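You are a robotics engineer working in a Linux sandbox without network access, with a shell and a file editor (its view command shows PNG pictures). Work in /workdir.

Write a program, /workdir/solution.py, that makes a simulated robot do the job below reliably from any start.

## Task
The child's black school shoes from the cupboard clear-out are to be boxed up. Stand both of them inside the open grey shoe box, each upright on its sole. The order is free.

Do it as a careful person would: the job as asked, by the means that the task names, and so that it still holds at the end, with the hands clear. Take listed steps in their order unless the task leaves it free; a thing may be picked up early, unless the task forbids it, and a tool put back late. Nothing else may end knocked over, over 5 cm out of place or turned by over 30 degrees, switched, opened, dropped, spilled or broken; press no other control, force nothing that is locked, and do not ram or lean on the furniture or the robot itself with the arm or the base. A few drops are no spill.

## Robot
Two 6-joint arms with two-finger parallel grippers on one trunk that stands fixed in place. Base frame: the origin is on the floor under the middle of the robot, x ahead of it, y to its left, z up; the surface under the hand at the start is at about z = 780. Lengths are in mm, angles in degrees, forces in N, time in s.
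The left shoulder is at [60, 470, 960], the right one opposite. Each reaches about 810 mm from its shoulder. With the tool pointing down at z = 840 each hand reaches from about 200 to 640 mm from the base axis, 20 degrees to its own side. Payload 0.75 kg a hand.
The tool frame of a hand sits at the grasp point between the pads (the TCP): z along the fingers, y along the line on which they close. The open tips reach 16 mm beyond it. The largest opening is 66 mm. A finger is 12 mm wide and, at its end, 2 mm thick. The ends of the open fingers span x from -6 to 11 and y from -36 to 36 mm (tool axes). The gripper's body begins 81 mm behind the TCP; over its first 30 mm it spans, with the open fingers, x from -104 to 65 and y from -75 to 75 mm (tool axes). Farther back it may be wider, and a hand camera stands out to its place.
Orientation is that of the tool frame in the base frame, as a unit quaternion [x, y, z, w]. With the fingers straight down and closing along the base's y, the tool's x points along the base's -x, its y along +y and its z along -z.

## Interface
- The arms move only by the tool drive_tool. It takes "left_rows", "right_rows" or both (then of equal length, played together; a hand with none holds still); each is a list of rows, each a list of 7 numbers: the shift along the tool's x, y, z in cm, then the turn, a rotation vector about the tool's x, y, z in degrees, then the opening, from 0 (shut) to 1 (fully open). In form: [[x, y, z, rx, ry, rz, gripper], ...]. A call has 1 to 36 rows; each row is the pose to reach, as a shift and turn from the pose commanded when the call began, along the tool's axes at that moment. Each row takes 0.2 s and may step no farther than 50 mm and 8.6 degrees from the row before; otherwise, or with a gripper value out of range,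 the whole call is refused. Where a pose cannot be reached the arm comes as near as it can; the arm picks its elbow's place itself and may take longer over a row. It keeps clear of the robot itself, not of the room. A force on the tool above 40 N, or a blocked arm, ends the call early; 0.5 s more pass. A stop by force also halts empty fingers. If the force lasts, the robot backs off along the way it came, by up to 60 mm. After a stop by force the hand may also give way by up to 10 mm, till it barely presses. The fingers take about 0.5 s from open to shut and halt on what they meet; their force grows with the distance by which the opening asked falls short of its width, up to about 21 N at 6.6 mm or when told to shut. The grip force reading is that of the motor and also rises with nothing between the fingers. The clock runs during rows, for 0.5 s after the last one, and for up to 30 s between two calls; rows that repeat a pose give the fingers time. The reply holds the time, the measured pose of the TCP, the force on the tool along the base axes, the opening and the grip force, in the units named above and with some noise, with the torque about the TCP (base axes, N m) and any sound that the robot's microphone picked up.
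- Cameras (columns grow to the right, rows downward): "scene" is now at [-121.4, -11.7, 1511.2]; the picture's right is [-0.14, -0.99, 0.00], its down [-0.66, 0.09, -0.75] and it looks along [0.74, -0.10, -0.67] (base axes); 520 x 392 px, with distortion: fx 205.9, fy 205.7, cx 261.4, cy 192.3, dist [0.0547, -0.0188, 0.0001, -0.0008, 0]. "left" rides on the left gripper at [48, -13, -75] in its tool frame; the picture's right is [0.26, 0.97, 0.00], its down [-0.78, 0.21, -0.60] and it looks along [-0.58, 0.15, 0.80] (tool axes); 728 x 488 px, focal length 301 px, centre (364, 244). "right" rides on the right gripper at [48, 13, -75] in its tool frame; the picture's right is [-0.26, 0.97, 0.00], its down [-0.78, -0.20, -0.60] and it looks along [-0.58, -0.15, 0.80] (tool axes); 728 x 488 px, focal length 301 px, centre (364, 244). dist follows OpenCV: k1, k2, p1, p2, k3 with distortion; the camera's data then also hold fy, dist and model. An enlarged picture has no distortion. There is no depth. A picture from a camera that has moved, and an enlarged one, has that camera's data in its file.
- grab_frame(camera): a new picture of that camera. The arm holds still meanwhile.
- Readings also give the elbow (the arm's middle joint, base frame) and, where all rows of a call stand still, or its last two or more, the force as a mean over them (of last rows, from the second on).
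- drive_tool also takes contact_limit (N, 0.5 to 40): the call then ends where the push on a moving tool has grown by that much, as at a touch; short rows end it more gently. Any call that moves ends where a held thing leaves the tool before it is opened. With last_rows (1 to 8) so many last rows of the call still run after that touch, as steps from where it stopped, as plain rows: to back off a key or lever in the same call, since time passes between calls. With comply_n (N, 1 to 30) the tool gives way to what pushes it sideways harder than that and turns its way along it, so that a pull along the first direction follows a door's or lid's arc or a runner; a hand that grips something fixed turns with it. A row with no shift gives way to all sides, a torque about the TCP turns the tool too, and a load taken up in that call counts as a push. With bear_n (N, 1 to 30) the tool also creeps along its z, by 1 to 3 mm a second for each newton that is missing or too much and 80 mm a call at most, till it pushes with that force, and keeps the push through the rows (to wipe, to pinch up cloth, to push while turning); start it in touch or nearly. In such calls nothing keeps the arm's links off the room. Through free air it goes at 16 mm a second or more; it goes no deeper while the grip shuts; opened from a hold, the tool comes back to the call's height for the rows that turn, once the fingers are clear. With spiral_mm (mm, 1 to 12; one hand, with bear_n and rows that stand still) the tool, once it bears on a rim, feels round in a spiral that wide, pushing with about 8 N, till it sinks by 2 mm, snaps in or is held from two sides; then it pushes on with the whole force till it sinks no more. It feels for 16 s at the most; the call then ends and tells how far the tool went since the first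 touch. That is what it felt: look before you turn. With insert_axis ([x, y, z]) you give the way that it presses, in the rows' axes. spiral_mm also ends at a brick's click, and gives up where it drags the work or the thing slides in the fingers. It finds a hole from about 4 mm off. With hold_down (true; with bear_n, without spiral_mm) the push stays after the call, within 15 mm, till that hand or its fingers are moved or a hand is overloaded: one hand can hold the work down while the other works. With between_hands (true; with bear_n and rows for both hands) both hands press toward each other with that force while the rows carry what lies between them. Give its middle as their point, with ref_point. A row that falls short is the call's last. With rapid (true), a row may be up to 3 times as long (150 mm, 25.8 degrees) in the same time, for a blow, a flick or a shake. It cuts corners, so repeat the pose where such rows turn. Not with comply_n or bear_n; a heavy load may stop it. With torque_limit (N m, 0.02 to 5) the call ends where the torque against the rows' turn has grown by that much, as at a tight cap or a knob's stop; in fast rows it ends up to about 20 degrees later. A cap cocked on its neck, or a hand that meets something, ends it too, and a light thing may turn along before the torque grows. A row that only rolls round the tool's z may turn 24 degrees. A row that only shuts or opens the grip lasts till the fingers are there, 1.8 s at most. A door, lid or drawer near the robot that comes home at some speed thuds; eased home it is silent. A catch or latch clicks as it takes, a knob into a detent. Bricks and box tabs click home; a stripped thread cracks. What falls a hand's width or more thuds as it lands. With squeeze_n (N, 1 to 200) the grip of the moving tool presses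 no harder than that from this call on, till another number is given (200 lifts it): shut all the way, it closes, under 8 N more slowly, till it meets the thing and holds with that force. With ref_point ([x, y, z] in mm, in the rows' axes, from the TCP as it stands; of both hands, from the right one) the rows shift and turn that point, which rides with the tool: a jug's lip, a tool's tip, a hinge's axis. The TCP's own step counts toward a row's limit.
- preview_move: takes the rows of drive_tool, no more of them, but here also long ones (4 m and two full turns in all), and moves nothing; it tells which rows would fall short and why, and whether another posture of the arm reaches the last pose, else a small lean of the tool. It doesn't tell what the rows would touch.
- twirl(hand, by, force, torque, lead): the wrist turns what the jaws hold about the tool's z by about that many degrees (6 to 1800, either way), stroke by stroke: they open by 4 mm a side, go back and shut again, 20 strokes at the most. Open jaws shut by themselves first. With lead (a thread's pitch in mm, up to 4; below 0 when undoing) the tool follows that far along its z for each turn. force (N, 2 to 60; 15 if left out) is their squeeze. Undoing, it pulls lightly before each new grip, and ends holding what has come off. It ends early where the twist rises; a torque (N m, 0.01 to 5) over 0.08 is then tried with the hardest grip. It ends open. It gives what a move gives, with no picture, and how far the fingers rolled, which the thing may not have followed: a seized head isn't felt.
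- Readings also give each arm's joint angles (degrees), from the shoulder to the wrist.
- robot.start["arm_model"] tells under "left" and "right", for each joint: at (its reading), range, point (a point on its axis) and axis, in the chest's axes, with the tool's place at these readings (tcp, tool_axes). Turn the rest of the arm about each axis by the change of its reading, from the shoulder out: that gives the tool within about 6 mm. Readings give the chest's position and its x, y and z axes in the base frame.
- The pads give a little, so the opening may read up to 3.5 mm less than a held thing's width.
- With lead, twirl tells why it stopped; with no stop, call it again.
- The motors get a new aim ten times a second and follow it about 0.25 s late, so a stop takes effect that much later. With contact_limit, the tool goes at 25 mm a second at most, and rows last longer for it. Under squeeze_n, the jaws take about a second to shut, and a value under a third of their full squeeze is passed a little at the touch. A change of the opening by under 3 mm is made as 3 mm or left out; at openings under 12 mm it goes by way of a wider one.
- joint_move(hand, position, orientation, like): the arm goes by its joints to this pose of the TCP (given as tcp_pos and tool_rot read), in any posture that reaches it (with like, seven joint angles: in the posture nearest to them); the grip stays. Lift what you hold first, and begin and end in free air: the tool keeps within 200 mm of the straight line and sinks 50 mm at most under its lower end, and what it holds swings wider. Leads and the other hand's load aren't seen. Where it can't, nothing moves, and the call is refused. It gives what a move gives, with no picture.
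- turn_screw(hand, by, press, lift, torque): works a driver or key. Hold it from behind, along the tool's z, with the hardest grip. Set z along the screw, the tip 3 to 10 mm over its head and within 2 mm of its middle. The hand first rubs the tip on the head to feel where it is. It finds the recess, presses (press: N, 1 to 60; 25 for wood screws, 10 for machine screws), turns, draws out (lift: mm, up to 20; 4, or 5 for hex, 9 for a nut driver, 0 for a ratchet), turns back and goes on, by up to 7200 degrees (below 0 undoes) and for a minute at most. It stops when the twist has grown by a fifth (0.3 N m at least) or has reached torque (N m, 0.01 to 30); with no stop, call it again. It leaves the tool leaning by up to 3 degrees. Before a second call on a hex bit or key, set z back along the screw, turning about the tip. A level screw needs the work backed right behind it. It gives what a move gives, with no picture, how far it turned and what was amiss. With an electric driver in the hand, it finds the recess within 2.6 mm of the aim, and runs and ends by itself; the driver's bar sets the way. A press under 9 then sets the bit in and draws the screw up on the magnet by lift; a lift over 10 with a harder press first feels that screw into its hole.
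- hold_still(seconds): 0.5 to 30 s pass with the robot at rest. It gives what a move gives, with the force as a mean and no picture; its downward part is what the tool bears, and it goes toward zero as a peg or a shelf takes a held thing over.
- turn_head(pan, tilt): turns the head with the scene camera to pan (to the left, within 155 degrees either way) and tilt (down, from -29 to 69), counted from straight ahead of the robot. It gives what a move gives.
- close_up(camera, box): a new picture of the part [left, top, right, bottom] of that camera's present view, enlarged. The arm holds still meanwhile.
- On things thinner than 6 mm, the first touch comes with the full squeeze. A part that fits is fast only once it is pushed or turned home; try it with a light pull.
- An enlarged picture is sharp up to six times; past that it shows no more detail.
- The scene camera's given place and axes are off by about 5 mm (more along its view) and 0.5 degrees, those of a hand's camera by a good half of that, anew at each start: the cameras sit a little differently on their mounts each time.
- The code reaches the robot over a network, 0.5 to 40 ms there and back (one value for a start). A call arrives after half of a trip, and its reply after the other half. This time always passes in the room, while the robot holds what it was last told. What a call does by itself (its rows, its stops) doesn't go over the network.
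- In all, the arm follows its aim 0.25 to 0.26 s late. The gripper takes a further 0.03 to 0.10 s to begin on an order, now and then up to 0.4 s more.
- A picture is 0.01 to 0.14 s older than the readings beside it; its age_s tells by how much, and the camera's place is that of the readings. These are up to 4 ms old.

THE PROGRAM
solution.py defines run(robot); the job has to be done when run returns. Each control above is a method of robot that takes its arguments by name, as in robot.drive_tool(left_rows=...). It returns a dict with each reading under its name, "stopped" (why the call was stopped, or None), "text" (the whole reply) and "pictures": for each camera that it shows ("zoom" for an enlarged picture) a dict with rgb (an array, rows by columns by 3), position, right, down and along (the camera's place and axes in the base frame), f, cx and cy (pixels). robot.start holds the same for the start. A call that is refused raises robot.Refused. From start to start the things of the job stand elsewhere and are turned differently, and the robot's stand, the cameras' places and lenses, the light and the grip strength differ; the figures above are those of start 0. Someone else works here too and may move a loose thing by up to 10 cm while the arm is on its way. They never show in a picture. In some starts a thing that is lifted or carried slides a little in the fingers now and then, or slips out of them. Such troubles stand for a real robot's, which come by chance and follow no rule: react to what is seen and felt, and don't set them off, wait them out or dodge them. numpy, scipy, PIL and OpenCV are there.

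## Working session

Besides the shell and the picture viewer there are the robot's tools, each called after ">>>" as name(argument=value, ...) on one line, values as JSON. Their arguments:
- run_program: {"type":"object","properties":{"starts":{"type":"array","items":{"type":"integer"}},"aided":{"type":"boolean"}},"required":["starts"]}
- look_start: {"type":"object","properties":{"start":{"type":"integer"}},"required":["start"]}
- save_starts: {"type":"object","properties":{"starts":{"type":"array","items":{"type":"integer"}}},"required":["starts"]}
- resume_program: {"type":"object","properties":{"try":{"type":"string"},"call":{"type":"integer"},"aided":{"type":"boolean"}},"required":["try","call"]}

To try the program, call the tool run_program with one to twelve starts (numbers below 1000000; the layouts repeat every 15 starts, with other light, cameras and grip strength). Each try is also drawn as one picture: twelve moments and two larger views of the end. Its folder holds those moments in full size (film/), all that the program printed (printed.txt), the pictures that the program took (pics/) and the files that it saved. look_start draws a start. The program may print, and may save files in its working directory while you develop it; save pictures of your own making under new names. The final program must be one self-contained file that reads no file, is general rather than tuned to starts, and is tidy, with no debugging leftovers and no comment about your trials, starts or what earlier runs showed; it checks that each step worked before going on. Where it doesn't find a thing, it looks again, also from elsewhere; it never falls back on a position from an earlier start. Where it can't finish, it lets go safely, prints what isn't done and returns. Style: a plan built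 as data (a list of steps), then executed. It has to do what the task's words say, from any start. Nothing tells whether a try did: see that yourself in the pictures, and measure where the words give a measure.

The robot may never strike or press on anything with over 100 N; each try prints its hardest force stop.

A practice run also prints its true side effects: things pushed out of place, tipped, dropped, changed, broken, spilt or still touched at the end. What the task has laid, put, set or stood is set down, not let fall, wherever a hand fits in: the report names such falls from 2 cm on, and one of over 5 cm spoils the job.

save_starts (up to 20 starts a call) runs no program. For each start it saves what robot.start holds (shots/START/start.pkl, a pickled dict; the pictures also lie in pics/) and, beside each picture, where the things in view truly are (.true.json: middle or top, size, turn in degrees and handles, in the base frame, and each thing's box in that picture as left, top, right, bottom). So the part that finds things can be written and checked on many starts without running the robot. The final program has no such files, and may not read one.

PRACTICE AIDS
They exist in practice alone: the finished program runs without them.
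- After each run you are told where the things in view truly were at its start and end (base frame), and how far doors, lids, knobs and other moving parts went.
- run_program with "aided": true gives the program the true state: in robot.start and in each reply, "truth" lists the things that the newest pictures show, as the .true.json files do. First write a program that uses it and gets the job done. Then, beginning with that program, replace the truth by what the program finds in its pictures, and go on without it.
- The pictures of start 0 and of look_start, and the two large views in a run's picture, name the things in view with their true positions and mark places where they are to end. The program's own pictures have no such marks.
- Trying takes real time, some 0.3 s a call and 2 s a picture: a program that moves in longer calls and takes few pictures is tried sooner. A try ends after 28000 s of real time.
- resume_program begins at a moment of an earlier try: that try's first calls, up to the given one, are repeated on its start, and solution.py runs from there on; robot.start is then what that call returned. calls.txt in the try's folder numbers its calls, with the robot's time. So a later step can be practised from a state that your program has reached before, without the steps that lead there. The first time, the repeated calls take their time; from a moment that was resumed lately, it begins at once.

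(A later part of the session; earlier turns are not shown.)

```bash
cd /workdir && python3 - <<'E'
import cv2,numpy as np,glob
rows=[]
for s,names in (('4023',['014_left','021_left','038_left','045_left']),('11065',['015_left','020_left','039_left','046_left'])):
    r=[]
    for n in names:
        im=cv2.imread(f'runs/036_start{s}/pics/{n}.png'); im=(255*(im/255.)**.6).astype(np.uint8); im=cv2.resize(im,(480,322)); cv2.putText(im,s+' '+n,(4,20),0,.7,(0,255,255),2); r.append(im)
    rows.append(np.hstack(r))
cv2.imwrite('dev/blocked.png',np.vstack(rows))
E
```

```text
(no output)
```

View /workdir/dev/blocked.png

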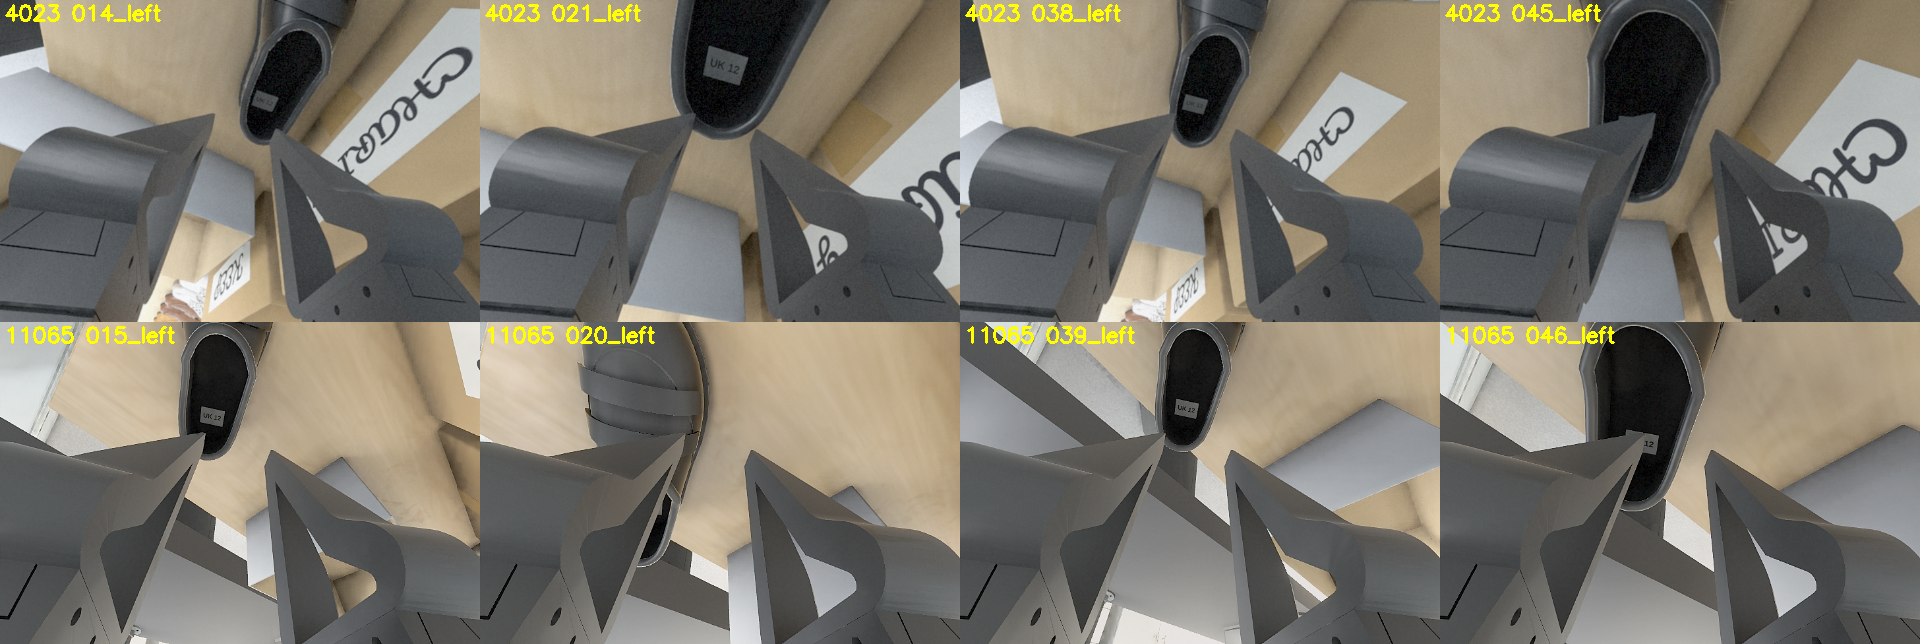

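View /workdir/runs/036_start11065/film.png

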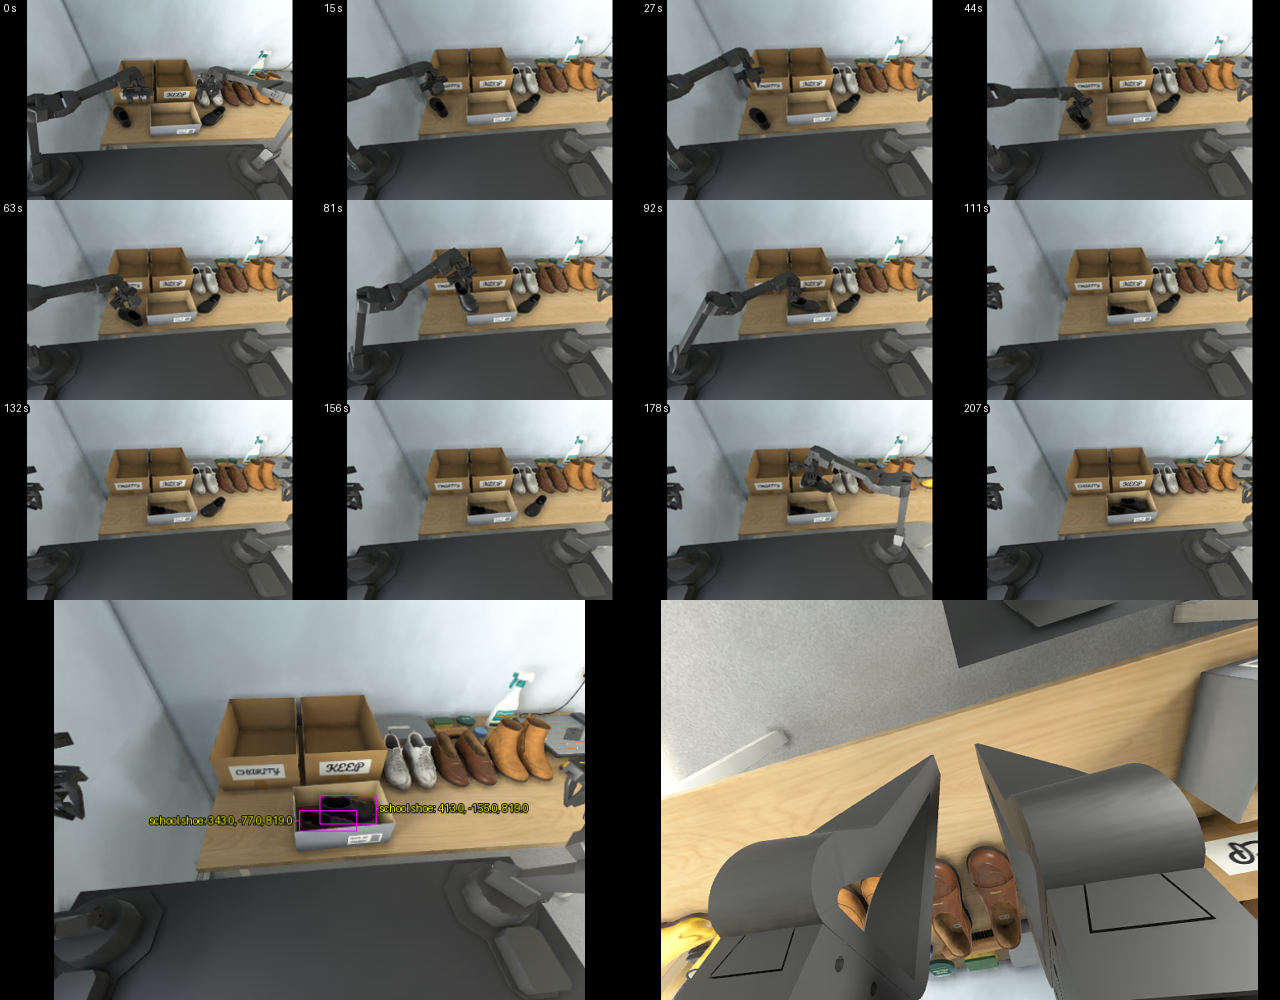

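```bash
cd /workdir && wc -l solution.py && sed -n 1,420p solution.py
```

```text
1401 solution.py
"""Stand the two black school shoes upright in the open grey shoe box.

The box and the shoes are found by fitting their shapes to the edges in the pictures. From that a plan is made, as a
list of steps: each shoe is pinched by the side wall of its opening, carried over and set down in the box. A step that
fails its check raises a Setback; the hands are then emptied and cleared, and the scene is surveyed and planned anew.

Lengths are in mm and angles in degrees; a pose is a 4 x 4 matrix in the base frame.
"""
from collections import namedtuple
from contextlib import suppress
from functools import cache
from itertools import chain, count, islice, product

import cv2
import numpy as np
from scipy.interpolate import CubicSpline
from scipy.ndimage import gaussian_filter1d
from scipy.spatial import cKDTree
from scipy.spatial.transform import Rotation

# ---------------------------------------------------------------- shapes

BENCH_Z = 780.0
BOX_OUTER = np.array([155.5, 95.5])     # half length and half width
BOX_INNER = np.array([152.0, 92.0])
BOX_HEIGHT, BOX_FLOOR = 116.0, 4.0
RIM_Z = BENCH_Z + BOX_HEIGHT
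FULL_OPENING = 66.0

# The right-foot shoe: x to the toe, z up from the sole. Each row is one place round the shoe:
# sole edge (x, y), side (x, y, z), shoulder (x, y, z), middle of the collar's roll (x, y, z).
SHOE_TABLE = np.array([
    [-103.0, -1.2, -100.6, -0.5, 30.1, -100.1, 0.5, 50.6, -94.2, -0.8, 67.2],
    [-93.7, 20.7, -89.9, 17.9, 30.1, -89.8, 15.0, 50.1, -87.8, 14.6, 66.5],
    [-69.1, 30.3, -69.2, 27.9, 30.0, -68.8, 23.5, 49.9, -70.4, 23.3, 61.0],
    [-36.9, 30.2, -39.0, 27.1, 30.3, -41.1, 25.8, 50.1, -43.2, 24.4, 55.4],
    [-12.1, 31.3, -8.9, 27.0, 28.9, -13.1, 25.0, 49.7, -20.8, 23.1, 56.8],
    [17.9, 39.8, 18.6, 35.9, 29.4, 5.6, 25.7, 47.6, -13.6, 22.9, 59.2],
    [58.2, 43.3, 50.5, 38.8, 28.5, 26.4, 24.3, 49.5, -2.0, 17.7, 60.6],
    [91.6, 31.1, 85.2, 24.0, 32.5, 43.0, 14.3, 47.2, 4.5, 12.4, 60.0],
    [102.8, 1.8, 92.5, -1.3, 34.1, 52.3, -1.4, 46.5, 9.0, 3.3, 59.6],
    [86.8, -25.0, 80.5, -20.3, 29.8, 43.1, -14.2, 46.9, 8.2, -10.2, 59.8],
    [55.0, -40.1, 50.5, -36.4, 28.1, 27.3, -25.5, 49.1, 0.3, -21.9, 60.5],
    [20.6, -43.2, 18.5, -39.4, 30.6, 6.8, -29.5, 48.5, -10.5, -28.6, 59.9],
    [-10.4, -38.6, -9.6, -34.7, 28.8, -13.4, -31.8, 50.1, -18.3, -30.5, 57.6],
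    [-38.1, -35.0, -38.8, -33.7, 30.5, -40.8, -28.6, 50.1, -42.7, -28.4, 55.2],
    [-69.8, -31.2, -69.2, -28.0, 29.8, -69.7, -24.8, 50.0, -72.5, -23.9, 61.5],
    [-92.5, -22.6, -89.5, -19.2, 30.1, -89.5, -18.9, 50.2, -88.1, -15.1, 66.5],
])
SOLE_HEIGHT, WELT_WIDTH, COLLAR_RADIUS, TOE_SPRING = 8.9, 6.8, 3.5, 7.5


def shoe_rings(points=96):
    """The right-foot shoe's surface as closed rings, from the sole to the collar's inner edge."""
    rows = len(SHOE_TABLE)
    spline = CubicSpline(np.arange(rows + 1), np.vstack([SHOE_TABLE, SHOE_TABLE[:1]]), bc_type="periodic")
    places = np.arange(points) * rows / points
    value, slope = spline(places), spline(places, 1)

    def outward(column):
        return unit(np.c_[-slope[:, column + 1], slope[:, column], np.zeros(points)])

    sole = np.c_[value[:, :2], TOE_SPRING * np.clip((value[:, 0] - 41) / 63, 0, 1) ** 2]
    collar = value[:, 8:]
    upper = CubicSpline(range(4), [sole + SOLE_HEIGHT * UP - WELT_WIDTH * outward(0), value[:, 2:5], value[:, 5:8],
                                   collar + COLLAR_RADIUS * (0.6 * outward(8) - 0.8 * UP)], bc_type="natural")
    roll = [collar + COLLAR_RADIUS * (np.cos(a) * outward(8) + np.sin(a) * UP) for a in np.linspace(0, np.pi, 5)]
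    return np.array([sole, sole + SOLE_HEIGHT / 2 * UP, sole + SOLE_HEIGHT * UP, *upper(np.linspace(0, 3, 13)), *roll])


# ---------------------------------------------------------------- poses

def unit(v):
    return v / (np.linalg.norm(v, axis=-1, keepdims=True) + 1e-12)


def wrap(angle):
    return (angle + 180.0) % 360.0 - 180.0


def pose(position=(0, 0, 0), rotation=np.eye(3)):
    result = np.eye(4)
    result[:3, :3], result[:3, 3] = rotation, position
    return result


def turn(x=0.0, y=0.0, z=0.0):
    return Rotation.from_rotvec([x, y, z], degrees=True).as_matrix()


def turn_of(rotation):
    return Rotation.from_matrix(rotation[:3, :3]).as_rotvec(degrees=True)


def standing(x, y, yaw, z=BENCH_Z):
    return pose((x, y, z), turn(z=yaw))


def shifted(where, x=0.0, y=0.0, z=0.0):
    return pose((x, y, z)) @ where


def place(where, points):
    return points @ where[:3, :3].T + where[:3, 3]


def yaw_of(where):
    return np.degrees(np.arctan2(where[1, 0] - where[0, 1], where[0, 0] + where[1, 1]))


def tilt_of(where):
    return np.degrees(np.arccos(np.clip(where[2, 2], -1, 1)))


def difference(a, b):
    """The shift, and the turn on the spot, that lead from pose b to pose a."""
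    return pose(a[:3, 3] - b[:3, 3], a[:3, :3] @ b[:3, :3].T)


def adjusted(where, change):
    return pose(where[:3, 3] + change[:3, 3], change[:3, :3] @ where[:3, :3])


def within(a, b, distance, angle):
    change = difference(a, b)
    return np.linalg.norm(change[:3, 3]) <= distance and np.linalg.norm(turn_of(change)) <= angle


def outside_by(half, points):
    """How far points lie outside a centred rectangle; negative inside."""
    return (abs(points[..., :2]) - half).max(-1)


class Frame:
    """An estimated pose, which may ride on another."""

    def __init__(self, own, parent=None):
        self.own, self.parent = own, parent

    @property
    def pose(self):
        return self.parent.pose @ self.own if self.parent else self.own

    def rides_on(self, frame):
        return self is frame or bool(self.parent and self.parent.rides_on(frame))

    def attach(self, parent):
        self.own, self.parent = (inverse(parent.pose) @ self.pose if parent else self.pose), parent


inverse = np.linalg.inv
UP = np.array([0.0, 0.0, 1.0])
POINT_DOWN = pose(rotation=np.diag([-1.0, 1.0, -1.0]))
SHOE_RINGS = {foot: shoe_rings() * [1, foot, 1] for foot in (1, -1)}     # 1: right foot, -1: left foot


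# ---------------------------------------------------------------- the gripper

# Sections of a finger in tool axes: z, least x, greatest x, thickness behind the pad.
FINGER_SECTIONS = [(16, -6, 6, 2.5), (-36, -13, 22, 21), (-50, -15, 30, 27), (-81, -15, 30, 27)]
# Rail, camera, bracket and wrist as x, y and z ranges in tool axes.
HAND_BLOCKS = [((-24, 24), (-77, 77), (-111, -81)), ((24, 65), (-25, 25), (-95, -68)),
               ((-104, -24), (-28, 28), (-150, -81)), ((-35, 35), (-35, 35), (-240, -111))]

GRIP_X, GRIP_HEIGHT = -45.0, 43.0                  # where a shoe's side wall is pinched
APPROACH_OPENING, RELEASE_OPENING = 33.0, 18.0


def finger_parts(opening):
    """Both fingers as convex pieces of eight corners each."""
    return np.array([[(x, side * (opening / 2 + y), z) for z, low, high, thick in pair
                      for x in (low, high) for y in (0, thick)]
                     for side in (1, -1) for pair in zip(FINGER_SECTIONS, FINGER_SECTIONS[1:])], float)


def hand_parts(opening):
    return np.concatenate([finger_parts(opening), [list(product(*block)) for block in HAND_BLOCKS]])


# ---------------------------------------------------------------- fitting shapes to pictures

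REACHES = (22, 18, 14, 10, 7, 5, 3.5, 2.5)             # how far each round of a fit looks for an edge
SHOE_STEP, COLLAR_STEP, BOX_STEP = 0.55, 0.5, 0.12     # contrast of a distinct edge, as a logarithm
CONVINCING, CERTAIN = 0.5, 0.8                         # agreement between a fitted shape and the pictures


def camera_pose(picture):
    return pose(picture["position"], np.c_[picture["right"], picture["down"], picture["along"]])


class View:
    """A picture whose camera rides on a frame."""

    def __init__(self, picture, carrier, carrier_as_read):
        self.frame = Frame(inverse(carrier_as_read) @ camera_pose(picture), carrier)
        self.focal = np.array([picture["f"], picture.get("fy", picture["f"])])
        self.centre = np.array([picture["cx"], picture["cy"]])
        self.bend = picture.get("dist", (0, 0))
        self.size = np.array(picture["rgb"].shape[1::-1])
        colours = cv2.GaussianBlur(picture["rgb"].astype(np.float32), (0, 0), 0.7) + 8
        self.red = np.log(colours[..., 0])
        self.grey = np.log(colours.mean(2))
        self.blue = np.log(colours[..., 2]) - self.red
        self.warm = self.red - 1.5 * self.blue      # low on a shoe, high on brown even where it lies in shadow
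        self.free = np.ones_like(self.red)

    def local(self, points):
        camera = self.frame.pose
        return (points - camera[:3, 3]) @ camera[:3, :3]

    def project(self, points):
        local = self.local(points)
        flat = local[..., :2] / np.maximum(local[..., 2:], 3.0)
        r2 = np.minimum((flat ** 2).sum(-1, keepdims=True), 3.0)
        return self.centre + self.focal * flat * (1 + self.bend[0] * r2 + self.bend[1] * r2 ** 2)

    def cover(self, parts, margin):
        """Masks out convex pieces, given by their corners, and so many pixels round them."""
        for part in parts:
            hull = cv2.convexHull(np.clip(self.project(part), -9000, 9000).astype(np.int32))
            cv2.fillConvexPoly(self.free, hull, 0)
            cv2.polylines(self.free, [hull], True, 0, int(2 * margin))

    def sample(self, channel, pixels):
        return cv2.remap(channel, pixels.astype(np.float32), None, cv2.INTER_LINEAR, borderMode=cv2.BORDER_REPLICATE)

    def shows(self, pixels):
        inside = ((pixels > 2) & (pixels < self.size - 3)).all(-1)
        return inside & (self.sample(self.free, np.atleast_3d(pixels.T).T).reshape(inside.shape) > 0.99)


# Points of a shape's edges, with the direction in the picture in which the channel should rise, and by how much.
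Edges = namedtuple("Edges", "points normals channel step")


def outline(pixels):
    """Which points of a projected grid of rings lie on its outline, and the outward directions there."""
    low = pixels.min((0, 1))
    zoom = 300 / max(np.ptp(pixels, axis=(0, 1)).max(), 1)
    grid = (pixels - low) * zoom + 3
    lines = np.round(grid * 16).astype(np.int32)
    canvas = np.zeros((308, 308), np.uint8)
    cv2.polylines(canvas, list(lines), True, 1, shift=4)
    cv2.polylines(canvas, list(np.ascontiguousarray(lines.swapaxes(0, 1))), False, 1, shift=4)
    border = max(cv2.findContours(canvas, cv2.RETR_EXTERNAL, cv2.CHAIN_APPROX_NONE)[0], key=len)[:, 0].astype(float)
    along = unit(gaussian_filter1d(border, 4, axis=0, order=1, mode="wrap"))[::4]
    outward = along[:, ::-1] * [-1, 1]
    grid, border = grid.reshape(-1, 2), border[::4]
    near = cKDTree(grid, balanced_tree=False, compact_nodes=False).query(border, 8)[1]
    offset = grid[near] - border[:, None]
    merit = (offset * outward[:, None]).sum(2) - 0.15 * abs((offset * along[:, None]).sum(2))
    chosen, first = np.unique(near[np.arange(len(border)), merit.argmax(1)], return_index=True)
    return chosen, outward[first]


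class Shoe:
    def __init__(self, frame, foot):
        self.frame, self.foot = frame, foot
        rings = SHOE_RINGS[foot][::2, ::3]
        self.hull = np.vstack([*rings, rings[0] * (0.9, 0.6, 1), rings[0] * (0.8, 0.2, 1)])

    def edges(self, view):
        """The dark outline, and the collar's inner edge round the darker opening."""
        where = self.frame.pose
        rings = place(where, SHOE_RINGS[self.foot])
        pixels = np.clip(view.project(rings), -150, view.size + 150)
        chosen, outward = outline(pixels)
        found = [Edges(rings.reshape(-1, 3)[chosen], outward, view.warm, SHOE_STEP)]
        if unit(view.frame.pose[:3, 3] - rings[-1].mean(0)) @ where[:3, 2] > 0.35:
            crest = pixels[-3]
            outward = unit(np.roll(crest, -1, 0) - np.roll(crest, 1, 0))[:, ::-1] * [-1, 1]
            outward *= np.sign(((crest - crest.mean(0)) * outward).sum())
            innermost = (pixels[-5:] * outward).sum(2).argmin(0) - 5
            found.append(Edges(rings[innermost, np.arange(len(crest))], outward, view.grey, COLLAR_STEP))
        return found

    def hides(self, view, points):
        near, far = view.local(place(self.frame.pose, self.hull)), view.local(points)
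        apart, nearest = cKDTree(unit(near)).query(unit(far))
        depth = np.linalg.norm(near[nearest], axis=1)
        return (apart * depth < 9) & (depth < np.linalg.norm(far, axis=1) + 15)


def rectangle(half, z=0.0):
    return np.array([(half[0] * x, half[1] * y, z) for x, y in ((1, 1), (-1, 1), (-1, -1), (1, -1))])


class Box:
    def __init__(self, frame):
        self.frame = frame
        self.hull = np.vstack([rectangle(BOX_OUTER, z) for z in (0, BOX_HEIGHT)])

    def edges(self, view):
        """The rim's inner edge (brown to grey) and the outline (grey to brown)."""
        where = self.frame.pose
        eye = view.frame.pose[:3, 3]
        local_eye = place(inverse(where), eye)
        top, bottom = rectangle(BOX_OUTER, BOX_HEIGHT), rectangle(BOX_OUTER)
        inner = rectangle(BOX_INNER, BOX_HEIGHT)
        faces = [(local_eye - top[i]) @ (bottom[i] + bottom[i - 1]) > 0 for i in range(4)]
        lines = [(inner[i - 1], inner[i], 1) for i in range(4)]
        for i in range(4):
            ring = bottom if faces[i] else top
            lines.append((ring[i - 1], ring[i], -1))
            if faces[i] != faces[(i + 1) % 4]:
                lines.append((top[i], bottom[i], -1))
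        points, normals = [], []
        for start, end, sense in lines:
            line = place(where, np.linspace(start, end, int(np.linalg.norm(end - start) / 6))[1:-1])
            middle = place(where, np.array([0, 0, BOX_HEIGHT if sense > 0 else BOX_HEIGHT / 2]))
            across = np.cross(line[0] - eye, line[-1] - eye)
            across *= sense * np.sign(across @ (eye - middle))
            points.append(line)
            normals.append(np.tile(unit(across @ view.frame.pose[:3, :2]), (len(line), 1)))
        return [Edges(np.concatenate(points), np.concatenate(normals), view.blue, BOX_STEP)]

    def hides(self, view, points):
        to_box = inverse(self.frame.pose)
        points, eye = place(to_box, points), place(to_box, view.frame.pose[:3, 3])
        hidden = np.zeros(len(points), bool)
        for axis, side in product((0, 1), (1, -1)):
            share = (side * (BOX_INNER[axis] + 2) - points[:, axis]) / (eye[axis] - points[:, axis] + 1e-9)
            hit = points + share[:, None] * (eye - points)
            hidden |= ((share > 0) & (share < 1) & (hit[:, 2] < BOX_HEIGHT + 4)
                       & (abs(hit[:, 1 - axis]) < BOX_OUTER[1 - axis] + 4))
        return hidden


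# Where edges were found: the shape's points, the directions in space along which they were sought,
# how far along these the edges lie, and how distinct they are (0 to 1).
Matches = namedtuple("Matches", "points directions offsets strengths")


def extent(*shapes):
    return np.vstack([place(shape.frame.pose, shape.hull) for shape in shapes])


def match_edges(view, shape, others, reach):
    blur = max(0.8, reach / 8)
    steps = np.linspace(-1, 1, 81) * (reach + 2.5 * blur)
    width = blur / (steps[1] - steps[0])
    found = [(np.zeros((0, 3)), np.zeros((0, 3)), np.zeros(0), np.zeros(0))]
    for points, normals, channel, step in shape.edges(view):
        pixels, local = view.project(points), view.local(points)
        keep = view.shows(pixels) & (local[:, 2] > 20)
        for other in others:
            if other is not shape:
                keep &= ~other.hides(view, points)
        if not keep.any():
            continue
        points, normals, pixels, local = points[keep], normals[keep], pixels[keep], local[keep]
        probes = pixels[:, None] + steps[:, None] * (normals * view.focal / local[:, 2:])[:, None]
        rise = 2.5 * width * gaussian_filter1d(view.sample(channel, probes), width, order=1) / step
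        rise *= view.shows(probes) & (abs(steps) <= reach)
        peak = np.clip((np.tanh(rise / 2) * (1 - 0.3 * (steps / reach) ** 2)).argmax(1), 1, len(steps) - 2)
        slant = -(normals * local[:, :2]).sum(1) / local[:, 2]
        directions = np.c_[normals, slant] @ view.frame.pose[:3, :3].T
        strengths = np.clip(1.25 * rise[np.arange(len(peak)), peak] - 0.25, 0, 1)
        found.append((points, directions, steps[peak], strengths))
    return Matches(*map(np.concatenate, zip(*found)))


def fit(views, shapes, spreads, others, reaches):
    """Moves frames till the shapes' edges lie on those in the pictures.

    spreads tells for each frame that may move how far off it may be, along and about its parent's axes.
    """
    beliefs = [frame.own for frame in spreads]
    firmness = np.maximum(np.concatenate(list(spreads.values())), 1e-3) ** -2.0
    change = np.zeros(len(firmness))
    for reach in reaches:
        slopes, offsets, strengths = [], [], []
        for view, shape in product(views, shapes):
            found = match_edges(view, shape, [*shapes, *others], reach)
            columns = []
            for frame in spreads:
                sign = shape.frame.rides_on(frame) - view.frame.rides_on(frame)
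                axes = sign * (frame.parent.pose[:3, :3] if frame.parent else np.eye(3))
                moment = np.radians(np.cross(found.points - frame.pose[:3, 3], found.directions))
                columns += [found.directions @ axes, moment @ axes]
            slopes.append(np.hstack(columns))
            offsets.append(found.offsets)
            strengths.append(found.strengths)
        slopes, strengths = np.vstack(slopes), np.concatenate(strengths)
        offsets = np.concatenate(offsets) + slopes @ change
        for tolerance in reach * np.array([0.6, 0.4, 0.3, 0.2, 0.15]):
            weights = strengths / (1 + ((offsets - slopes @ change) / tolerance) ** 2) / (0.6 * reach) ** 2
            change = np.linalg.solve((slopes.T * weights) @ slopes + np.diag(firmness), (slopes.T * weights) @ offsets)
        for frame, belief, part in zip(spreads, beliefs, change.reshape(-1, 6)):
            frame.own = adjusted(belief, pose(part[:3], turn(*part[3:])))


def agreement(views, shape, others=()):
    """The share of the shape's visible edges that the pictures bear out; low if hardly any are visible."""
    found = [match_edges(view, shape, others, 3.0) for view in views]
    support = sum((f.strengths * np.exp(-0.5 * (f.offsets / 1.2) ** 2)).sum() for f in found)
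    return support / max(sum(len(f.offsets) for f in found), 35)


def best_fit(views, shapes, spreads, guesses=(), others=(), enough=CERTAIN):
    """Fits finely from the present poses, and then widely from each guess at the first frame of spreads.

    Returns the best agreement. The frames keep that fit if it is convincing, and otherwise stay as they were.
    """
    def assume(poses):
        for frame, own in zip(spreads, poses):
            frame.own = own

    before = [frame.own for frame in spreads]
    best_score, best = 0.0, before
    for guess, reaches in [(before[0], REACHES[4:]), *product(guesses or before[:1], [REACHES])]:
        assume([guess, *before[1:]])
        fit(views, shapes, spreads, others, reaches)
        score = np.mean([agreement(views, shape, [*shapes, *others]) for shape in shapes])
        if score > best_score:
            best_score, best = score, [frame.own for frame in spreads]
        if best_score > enough and reaches is REACHES:
            break
    assume(best if best_score >= CONVINCING else before)
    return best_score
```

```bash
cd /workdir && sed -n 420,830p solution.py
```

```text
    return best_score


# ---------------------------------------------------------------- searching pictures

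CELL = 4.0
MAP = np.stack(np.meshgrid(np.arange(100, 760, CELL), np.arange(-760, 600, CELL), indexing="ij"), -1)

# How far off a pose may be: along its x, y and z, and about them.
SOUGHT = (40, 40, 0, 0, 0, 20)
KNOWN = (4, 4, 0, 0, 0, 2.5)
UNSTEADY = (6, 6, 4, 5, 5, 4)
FALLEN = (50, 50, 60, 20, 20, 20)
SCENE_CAMERA = (7, 5, 7, 0.5, 0.5, 0.5)
TOOL = (6, 6, 6, 2.5, 2.5, 2.5)
PINCH = (4, 2, 6, 5, 12, 4)
SHOE_MIDDLE = 35 * UP


def from_above(view, channel, z):
    """A channel of the picture, laid on the map as if all that it shows were at one height; NaN where unseen."""
    pixels = view.project(np.dstack([MAP, np.full(MAP.shape[:2], z)]))
    return np.where(view.shows(pixels), view.sample(channel, pixels), np.nan)


def likely_places(image, half, inner, outer, yaw_step, apart):
    """Yields, best first, where and how turned a rectangle parts a low inner band of the map from a high outer one."""
    offsets = np.stack(np.meshgrid(*[np.arange(-50, 51) * CELL] * 2, indexing="ij"), -1)
    image = np.nan_to_num(image, nan=np.nanmean(image)).astype(np.float32)
    yaws = np.arange(0, 180, yaw_step)
    scores = []
    for yaw in yaws:
        distance = outside_by(half, offsets @ turn(z=yaw)[:2, :2])
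        low, high = ((distance > band[0]) & (distance <= band[1]) for band in (inner, outer))
        scores.append(cv2.filter2D(image, -1, high / high.sum() - low / low.sum()))
    best_yaw, score = yaws[np.argmax(scores, 0)], np.max(scores, 0)
    for _ in range(10):
        cell = np.unravel_index(score.argmax(), score.shape)
        yield standing(*MAP[cell], best_yaw[cell]), score[cell]
        score[np.linalg.norm(MAP - MAP[cell], axis=2) < apart] = -np.inf


def box_guesses(view):
    """The box is brown or dark within, but grey on its thin rim and outside."""
    red, blue = (from_above(view, channel, RIM_Z) for channel in (view.red, view.blue))
    grey = np.clip((blue - np.nanpercentile(blue, 20)) / 0.35, 0, 1)
    greyer_than_beside = np.tanh((blue - cv2.GaussianBlur(blue, (0, 0), 2)) / 0.06)
    image = np.where(red < np.nanmedian(red) - 0.9, -0.3, grey + greyer_than_beside)
    for guess, _ in likely_places(image, BOX_INNER, (-12, -3), (-1, 5), 2, 25):
        yield guess


def shoe_guesses(views):
    """A shoe is darker and less brown than the bench and the inside of the box."""
    maps = []
    for view in views:
        red, blue = (from_above(view, channel, BENCH_Z + SHOE_MIDDLE[2]) for channel in (view.red, view.blue))
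        brown = blue < np.nanpercentile(blue, 40)
        maps.append(np.clip((np.median(red[brown]) - red) / 0.7, 0, 1)
                    * np.clip((blue - np.median(blue[brown])) / 0.25, 0, 1))
    places = likely_places(-np.fmax.reduce(maps), np.array([103, 42]), (-99, -5), (25, 45), 10, 70)
    return [guess for guess, score in places if score > 0.2]


def upright_poses(_, guess):
    return [guess @ pose(rotation=turn(z=way + yaw)) for yaw, way in product((0, 20, -20), (0, 180))]


def fallen_poses(view, guess):
    """Poses, pitched and rolled every way, in which a shoe would show where and as slanted as the guess does."""
    middle = place(guess, SHOE_MIDDLE)
    ray = unit(view.frame.pose[:3, 3] - middle)
    across = unit(np.cross(ray, guess[:3, 0]))
    return [pose(middle + 40 * ray, turn(*(pitch * across)) @ guess[:3, :3] @ turn(z=way) @ turn(x=roll))
            @ pose(-SHOE_MIDDLE) for pitch, roll, way in product((0, 30, -30, 60, -60), range(0, 360, 45), (0, 180))]


def identify_shoe(view, guess, feet, others):
    """The shoe that the picture shows near a guess, or None. A fallen one, which fits more freely, must fit better."""
    best_score, best = CONVINCING + 0.08, None
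    for poses, spread, handicap in ((upright_poses, SOUGHT, 0), (fallen_poses, FALLEN, 0.12)):
        for foot in feet:
            shoe = Shoe(Frame(guess), foot)
            score = best_fit([view], [shoe], {shoe.frame: spread}, poses(view, guess), others, enough=0.88) - handicap
            if score > best_score:
                best_score, best = score, shoe
        if best_score > CERTAIN:
            break
    return best


def bare_bench(view):
    """Where the map has the colour of the bench."""
    red, blue = (from_above(view, channel, BENCH_Z) for channel in (view.red, view.blue))
    middle = outside_by(np.array([130, 380]), MAP - (380, -50)) < 0
    return (abs(blue - np.nanmedian(blue[middle])) < 0.16) & (red > np.nanmedian(red[middle]) - 0.9)


def bench_edges(bench):
    """The x of the bench's near edge, and the y of its right and of its left end."""
    near = (bench.mean(1) > 0.2).argmax()
    width = MAP[0, bench[near:near + 60].mean(0) > 0.2, 1]
    return MAP[near, 0, 0], width.min(initial=0), width.max(initial=0)


# ---------------------------------------------------------------- the robot

LINK_LENGTH = 303.0               # of the upper arm, and of the forearm
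ARM_REACH = 582.0                 # from shoulder to wrist
TOOL_LENGTH = 200.0               # from wrist to grasp point
ROLL_LIMIT = 162.0
TRAVEL_Z = 1010.0
BLOCKED_FORCE = 18.0
LEAST_HELD_WIDTH, GREATEST_HELD_WIDTH = 1.2, 11.0
TRUNK_FRONT, TRUNK_Z = 150.0, 935.0                       # below that height the hand must stay ahead of this
TRUNK_MASK = rectangle((80, 560), 1020) + (20, 0, 0)      # what the trunk hides from the head
PARKING = {"left": (230, 480, 1080), "right": (200, -620, 1080)}


class Setback(Exception):
    """A step did not have the result that it should."""


def call(robot, control, **arguments):
    """Calls one of the robot's controls; a refusal is a setback like any other."""
    try:
        return getattr(robot, control)(**arguments)
    except robot.Refused as refusal:
        raise Setback(f"{control} was refused: {refusal}") from refusal


def at_height(where, z):
    return shifted(where, z=z - where[2, 3])


def backed_off(tool, distance):
    return tool @ pose((0, 0, -distance))


class Arm:
    """One arm. Its tool frame is where the tool is believed to be: the readings, corrected by what pictures showed."""

    def __init__(self, robot, hand):
        self.robot, self.hand = robot, hand
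        self.shoulder = np.array([60.0, 470.0 if hand == "left" else -470.0, 960.0])
        self.as_read, self.tool = np.eye(4), Frame(np.eye(4))
        self.take_readings(robot.start)
        self.aim, self.opening = self.as_read, FULL_OPENING
        self.mount = inverse(self.as_read) @ camera_pose(robot.start["pictures"][hand])

    def take_readings(self, reply):
        self.width, self.force = reply[f"{self.hand}_grip_width"], reply[f"{self.hand}_wrist_force"]
        self.elbow = np.array(reply[f"{self.hand}_elbow"])
        self.follow(pose(reply[f"{self.hand}_tcp_pos"], Rotation.from_quat(reply[f"{self.hand}_tool_rot"]).as_matrix()))

    def follow(self, as_read):
        self.tool.own = adjusted(as_read, difference(self.tool.own, self.as_read))
        self.as_read = as_read

    def bearing(self, tool):
        x, y = tool[:2, 3] - self.shoulder[:2]
        return np.degrees(np.arctan2(y, x))

    def roll(self, tool):
        return wrap(yaw_of(tool @ POINT_DOWN) - self.bearing(tool))

    def between(self, start, end, share):
        """A pose on the way from start to end, turning the way round that the wrist allows."""
        def coordinates(tool):
            yaw = self.bearing(tool) + self.roll(tool)
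            return np.r_[tool[:3, 3], turn_of((tool @ POINT_DOWN)[:3, :3] @ turn(z=-yaw)), yaw]

        mixed = (1 - share) * coordinates(start) + share * coordinates(end)
        return pose(mixed[:3], turn(*mixed[3:6]) @ turn(z=mixed[6])) @ POINT_DOWN

    def to_wrist(self, tool):
        return tool[:3, 3] - TOOL_LENGTH * tool[:3, 2] - self.shoulder

    def overreach(self, tool):
        return np.linalg.norm(self.to_wrist(tool)) - ARM_REACH

    def wrist_allows(self, tool):
        """Whether the wrist's three joints can turn the tool that way, with the elbow up."""
        x, y, z = self.to_wrist(tool)
        dip = np.arccos(min(np.linalg.norm((x, y, z)) / (2 * LINK_LENGTH), 1))
        forearm = Rotation.from_euler("ZY", [np.arctan2(y, x), np.arctan2(np.hypot(x, y), z) + dip])
        twist, bend, roll = Rotation.from_matrix(forearm.as_matrix().T @ tool[:3, :3]).as_euler("ZYZ", degrees=True)
        return abs(twist) < 75 and 20 < bend < 120 and abs(roll) < ROLL_LIMIT

    def within_reach(self, tool):
        """The pose, leaning toward the shoulder as far as it must, about a held shoe's sole or the rim's level."""
        depth = max(tool[2, 3] - RIM_Z, GRIP_HEIGHT)
        pivot = tool[:3, 3] + depth * tool[:3, 2]
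        axis = unit(np.cross((0, 0, 1), self.shoulder - pivot))
        for _ in range(6):
            lean = np.degrees(max(self.overreach(tool), 0) / (TOOL_LENGTH + depth))
            tool = pose(pivot, turn(*(lean * axis))) @ pose(-pivot) @ tool
        return tool

    def rows_between(self, start, end, step):
        for rows in count(int(np.linalg.norm(end[:3, 3] - start[:3, 3]) / step) + 1):
            path = [start] + [self.within_reach(self.between(start, end, (row + 1) / rows)) for row in range(rows)]
            if all(within(a, b, 48, 8.2) for a, b in zip(path, path[1:])) or rows > 90:
                return path[1:]

    def move(self, *targets, opening=None, exactly=False, step=40, **limits):
        """Moves the tool through the targets, and returns why it was stopped, or None.

        exactly makes up for the present lag of the soft joints, which lasts while a move goes on the same way.
        """
        self.opening = self.opening if opening is None else opening
        correction = difference(self.aim if exactly else self.as_read, self.tool.pose)
        path = [self.aim]
        for target in targets:
            path += self.rows_between(path[-1], self.within_reach(adjusted(target, correction)), step)
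        for first in range(0, len(path) - 1, 21):
            stopped = self.drive(path[first:first + 22], **limits)
            if stopped:
                return stopped
        return None

    def drive(self, path, **limits):
        rows = [[*(row[:3, 3] / 10), *turn_of(row), self.opening / FULL_OPENING] for row in inverse(path[0]) @ path[1:]]
        reply = call(self.robot, "drive_tool", **{f"{self.hand}_rows": rows}, **limits)
        self.take_readings(reply)
        stopped = reply["stopped"]
        if not stopped:
            self.aim = path[-1]
        elif "measured" in stopped:
            self.aim = self.as_read
        else:
            passed = [self.between(a, b, share) for a, b in zip(path, path[1:]) for share in np.linspace(0, 1, 9)]
            self.aim = min(passed, key=lambda tool: np.linalg.norm(tool[:3, 3] - self.as_read[:3, 3]))
        if not within(self.aim, self.as_read, 35, 10):
            self.aim = self.as_read
            return stopped or "the arm fell short"
        return stopped

    def set_fingers(self, opening):
        self.opening = opening
        self.drive([self.aim] * 4)

    def descend(self, target, height):
        """Comes along the fingers to that height over the target, in stages that each correct what the last left."""
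        for _ in range(20):
            level = (target - self.tool.pose)[:3, 3] @ target[:3, 2]
            if level < height + 2.5:
                return
            self.move(backed_off(target, max(level - 18, height)), exactly=True, step=7)
            if self.force[2] > BLOCKED_FORCE or self.opening == 0 and self.width < LEAST_HELD_WIDTH:
                break
        raise Setback("the way down was not free" if self.width > LEAST_HELD_WIDTH else "the shoe slipped out")

    def touch_down(self, target):
        """Goes down till the load rests, at about the target, and stops pressing."""
        for limit in (8, 35):
            if self.tool.pose[2, 3] > target[2, 3] + 5:
                self.move(shifted(target, z=-10), exactly=True, step=4, contact_limit=limit)
                self.move(self.tool.pose)

    def insist(self, *targets, **options):
        """Moves through free air, where only the joints' friction can feign a force: a stop is tried once more."""
        stopped = self.move(*targets, **options)
        if stopped and "left the tool" not in stopped and self.tool.pose[2, 3] > TRAVEL_Z - 30:
            stopped = self.move(targets[-1], **options)
        if stopped:
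            raise Setback(stopped)

    def rise(self, z):
        """Goes straight up to at least about that height."""
        for attempt in range(4):
            if self.tool.pose[2, 3] > z - 22:
                return
            self.move(at_height(self.tool.pose, z + 8), step=25, exactly=attempt > 0)
        raise Setback("the way up was not free")

    def travel(self, target, opening=None):
        """Goes up, over whatever stands on the bench, and down to the target."""
        self.rise(TRAVEL_Z)
        self.insist(at_height(target, max(target[2, 3], TRAVEL_Z)), target, opening=opening)

    def park(self):
        parked = pose(PARKING[self.hand]) @ POINT_DOWN
        if not within(self.tool.pose, parked, 30, 15):
            self.travel(parked)

    def view(self):
        picture = self.robot.grab_frame(camera=self.hand)["pictures"][self.hand]
        self.follow(camera_pose(picture) @ inverse(self.mount))
        view = View(picture, self.tool, self.as_read)
        view.cover(place(self.tool.pose, finger_parts(self.width)), 7)
        return view

    def parts(self):
        """The hand and the arm's links as convex pieces."""
        cube = np.array(list(product((-40, 40), repeat=3)))
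        joints = [place(self.tool.pose, np.array([0, 0, -TOOL_LENGTH])), self.elbow, self.shoulder]
        return [*place(self.tool.pose, hand_parts(self.width)),
                *(np.vstack([a + cube, b + cube]) for a, b in zip(joints, joints[1:]))]


class SceneCamera:
    def __init__(self, robot, arms):
        self.robot, self.arms = robot, arms
        robot.turn_head(pan=-5, tilt=48)
        picture = robot.grab_frame(camera="scene")["pictures"]["scene"]
        self.as_read = camera_pose(picture)
        self.frame = Frame(self.as_read)
        self.whole = View(picture, self.frame, self.as_read)

    def view(self, points):
        """An enlarged picture that takes in the points, with the robot masked out."""
        pixels = self.whole.project(points)
        size = self.whole.size * np.clip(((np.ptp(pixels, axis=0) + 18) / self.whole.size).max(), 1 / 6, 0.9)
        corner = np.clip((pixels.min(0) + pixels.max(0) - size) / 2, 0, self.whole.size - size)
        box = [int(value) for value in (*corner, *(corner + size))]
        picture = call(self.robot, "close_up", camera="scene", box=box)["pictures"]["zoom"]
        view = View(picture, self.frame, self.as_read)
        view.cover([TRUNK_MASK, *chain(*(arm.parts() for arm in self.arms))], 6)
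        return view


# ---------------------------------------------------------------- planning

Step = namedtuple("Step", "action arm shoe target")
# A way to take a shoe: the tool's pose in the shoe's axes as it closes and once the shoe has settled in the fingers.
Pickup = namedtuple("Pickup", "effort arm grip straight roll")

# Good places for the right and the left shoe in the box (x, y, yaw), and the room that they leave all round.
PACKINGS = [((34.9, 39.6, -6.8), (-36.5, -36.6, 171.4), 14.1),
            ((39.5, -40.8, 7.7), (-41.2, 27.2, 16.3), 10.8),
            ((39.8, 44.6, -6.8), (-39.8, -40.4, 1.2), 9.2)]
LEAST_ROOM = 3.0
RELAY_EFFORT = 25.0               # of setting a shoe down for the other hand
STRAIN_EFFORT = 40.0              # of a pose that the arm reaches only with its tool leaning markedly
SLIGHT_OVERREACH, GREATEST_OVERREACH = 24.0, 48.0
BUMP_EFFORT = 10.0                # of a grip that swings the shoe against something
INWARD_LEAN = 13.0                # if the tool leans farther over a shoe's opening, a finger lands on the far wall
FAILURE_EFFORTS = (0, 4, 10, np.inf)     # added to a grip that has failed so many times
FALLEN_TILT = 65.0                # a shoe that leans farther sideways is better rolled over before it is taken
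PUSH_X, PUSH_RUN_UP = -20.0, 26.0     # where along a fallen shoe the fingers push, and from how far
# Turns of the tool on a shoe's wall, about the shoe's axes, that the closing fingers put right; the least first.
SKEWS = sorted(product((0, -12, 12), [0], (0, -9, 9, -18, 18)), key=np.linalg.norm)
HAND_CORNERS = hand_parts(RELEASE_OPENING).reshape(-1, 3)
BODY_CORNERS = HAND_CORNERS[HAND_CORNERS[:, 2] < -60]


def packings():
    """Each packing, also mirrored and turned end for end: the places by foot, in the box's axes, and the room."""
    for (*pair, room), mirror, way in product(PACKINGS, (1, -1), (0, 180)):
        yield {foot * mirror: pose(rotation=turn(z=way)) @ standing(x, y * mirror, yaw * mirror, BOX_FLOOR)
               for foot, (x, y, yaw) in zip((1, -1), pair)}, room


def sole_of(shoe, where=None):
    return place(shoe.frame.pose if where is None else where, SHOE_RINGS[shoe.foot][0])


def stands_flat(shoe):
    return tilt_of(shoe.frame.pose) < 8 and shoe.frame.pose[2, 3] < BENCH_Z + BOX_FLOOR + 8


def is_boxed(shoe, box):
    return stands_flat(shoe) and outside_by(BOX_INNER, place(inverse(box.frame.pose), sole_of(shoe))).max() < 8


def roomiest(shoe, start, neighbour):
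    """The place near start, in the box's axes, that keeps a shoe farthest from the walls and its neighbour."""
    shifts = np.array([(x, y, 0) for x in range(-12, 13, 3) for y in range(-8, 9)], float)
    middle = neighbour.frame.own[:2, 3]
    beside = cKDTree(sole_of(neighbour, neighbour.frame.own)[:, :2] - middle)
    options = []
    for yaw in np.arange(-6, 6.1, 1.5):
        turned = start @ pose(rotation=turn(z=yaw))
        points = (sole_of(shoe, turned)[::2] + shifts[:, None])[..., :2]
        apart, nearest = beside.query(points - middle)
        overlaps = np.linalg.norm(points - middle, axis=2) < np.linalg.norm(beside.data[nearest], axis=2) - 2
        room = np.minimum(-outside_by(BOX_INNER, points), np.where(overlaps, -apart, apart)).min(1)
        best = (room - 0.03 * np.linalg.norm(shifts, axis=1)).argmax()
        options.append((shifted(turned, *shifts[best]), room[best]))
    return max(options, key=lambda option: option[1])


def grips(foot):
    """Tool poses, in the shoe's axes, that pinch either side wall of its opening, with the camera on either side."""
    return [pose((GRIP_X, foot * y, GRIP_HEIGHT), turn(z=camera + foot * yaw)) @ POINT_DOWN
            for y, yaw in ((23.5, -2), (-26.5, -3)) for camera in (0, 180)]


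def slant_of(grip):
    return tilt_of(grip @ POINT_DOWN)


def varied_grips(straight, where, skews):
    """The grip with each skew, on a leaning shoe also slanted so that the tool leans less; each with its effort."""
    lean, axis = tilt_of(where), unit(np.cross(where[2, :3], UP))
    for skew, slant in product(skews, (0, 15, 30, 42)):
        if slant <= lean < slant + 68 and slant + np.linalg.norm(skew) < 45:
            yield (adjusted(straight, pose(rotation=turn(*(-slant * axis)) @ turn(*skew))),
                   (slant / 15) ** 2 + ((lean - slant) / 22) ** 2 + np.linalg.norm(skew) / 2)


def beyond(back, tool):
    """How far the hand reaches, at the height of tall things, past the line up to which the bench is clear."""
    corners = place(tool, BODY_CORNERS)
    return corners[corners[:, 2] < TRAVEL_Z - 45, 0].max(initial=back) - back


def meets_trunk(tool):
    corners = place(tool, BODY_CORNERS)
    return corners[corners[:, 2] < TRUNK_Z, 0].min(initial=np.inf) < TRUNK_FRONT
```

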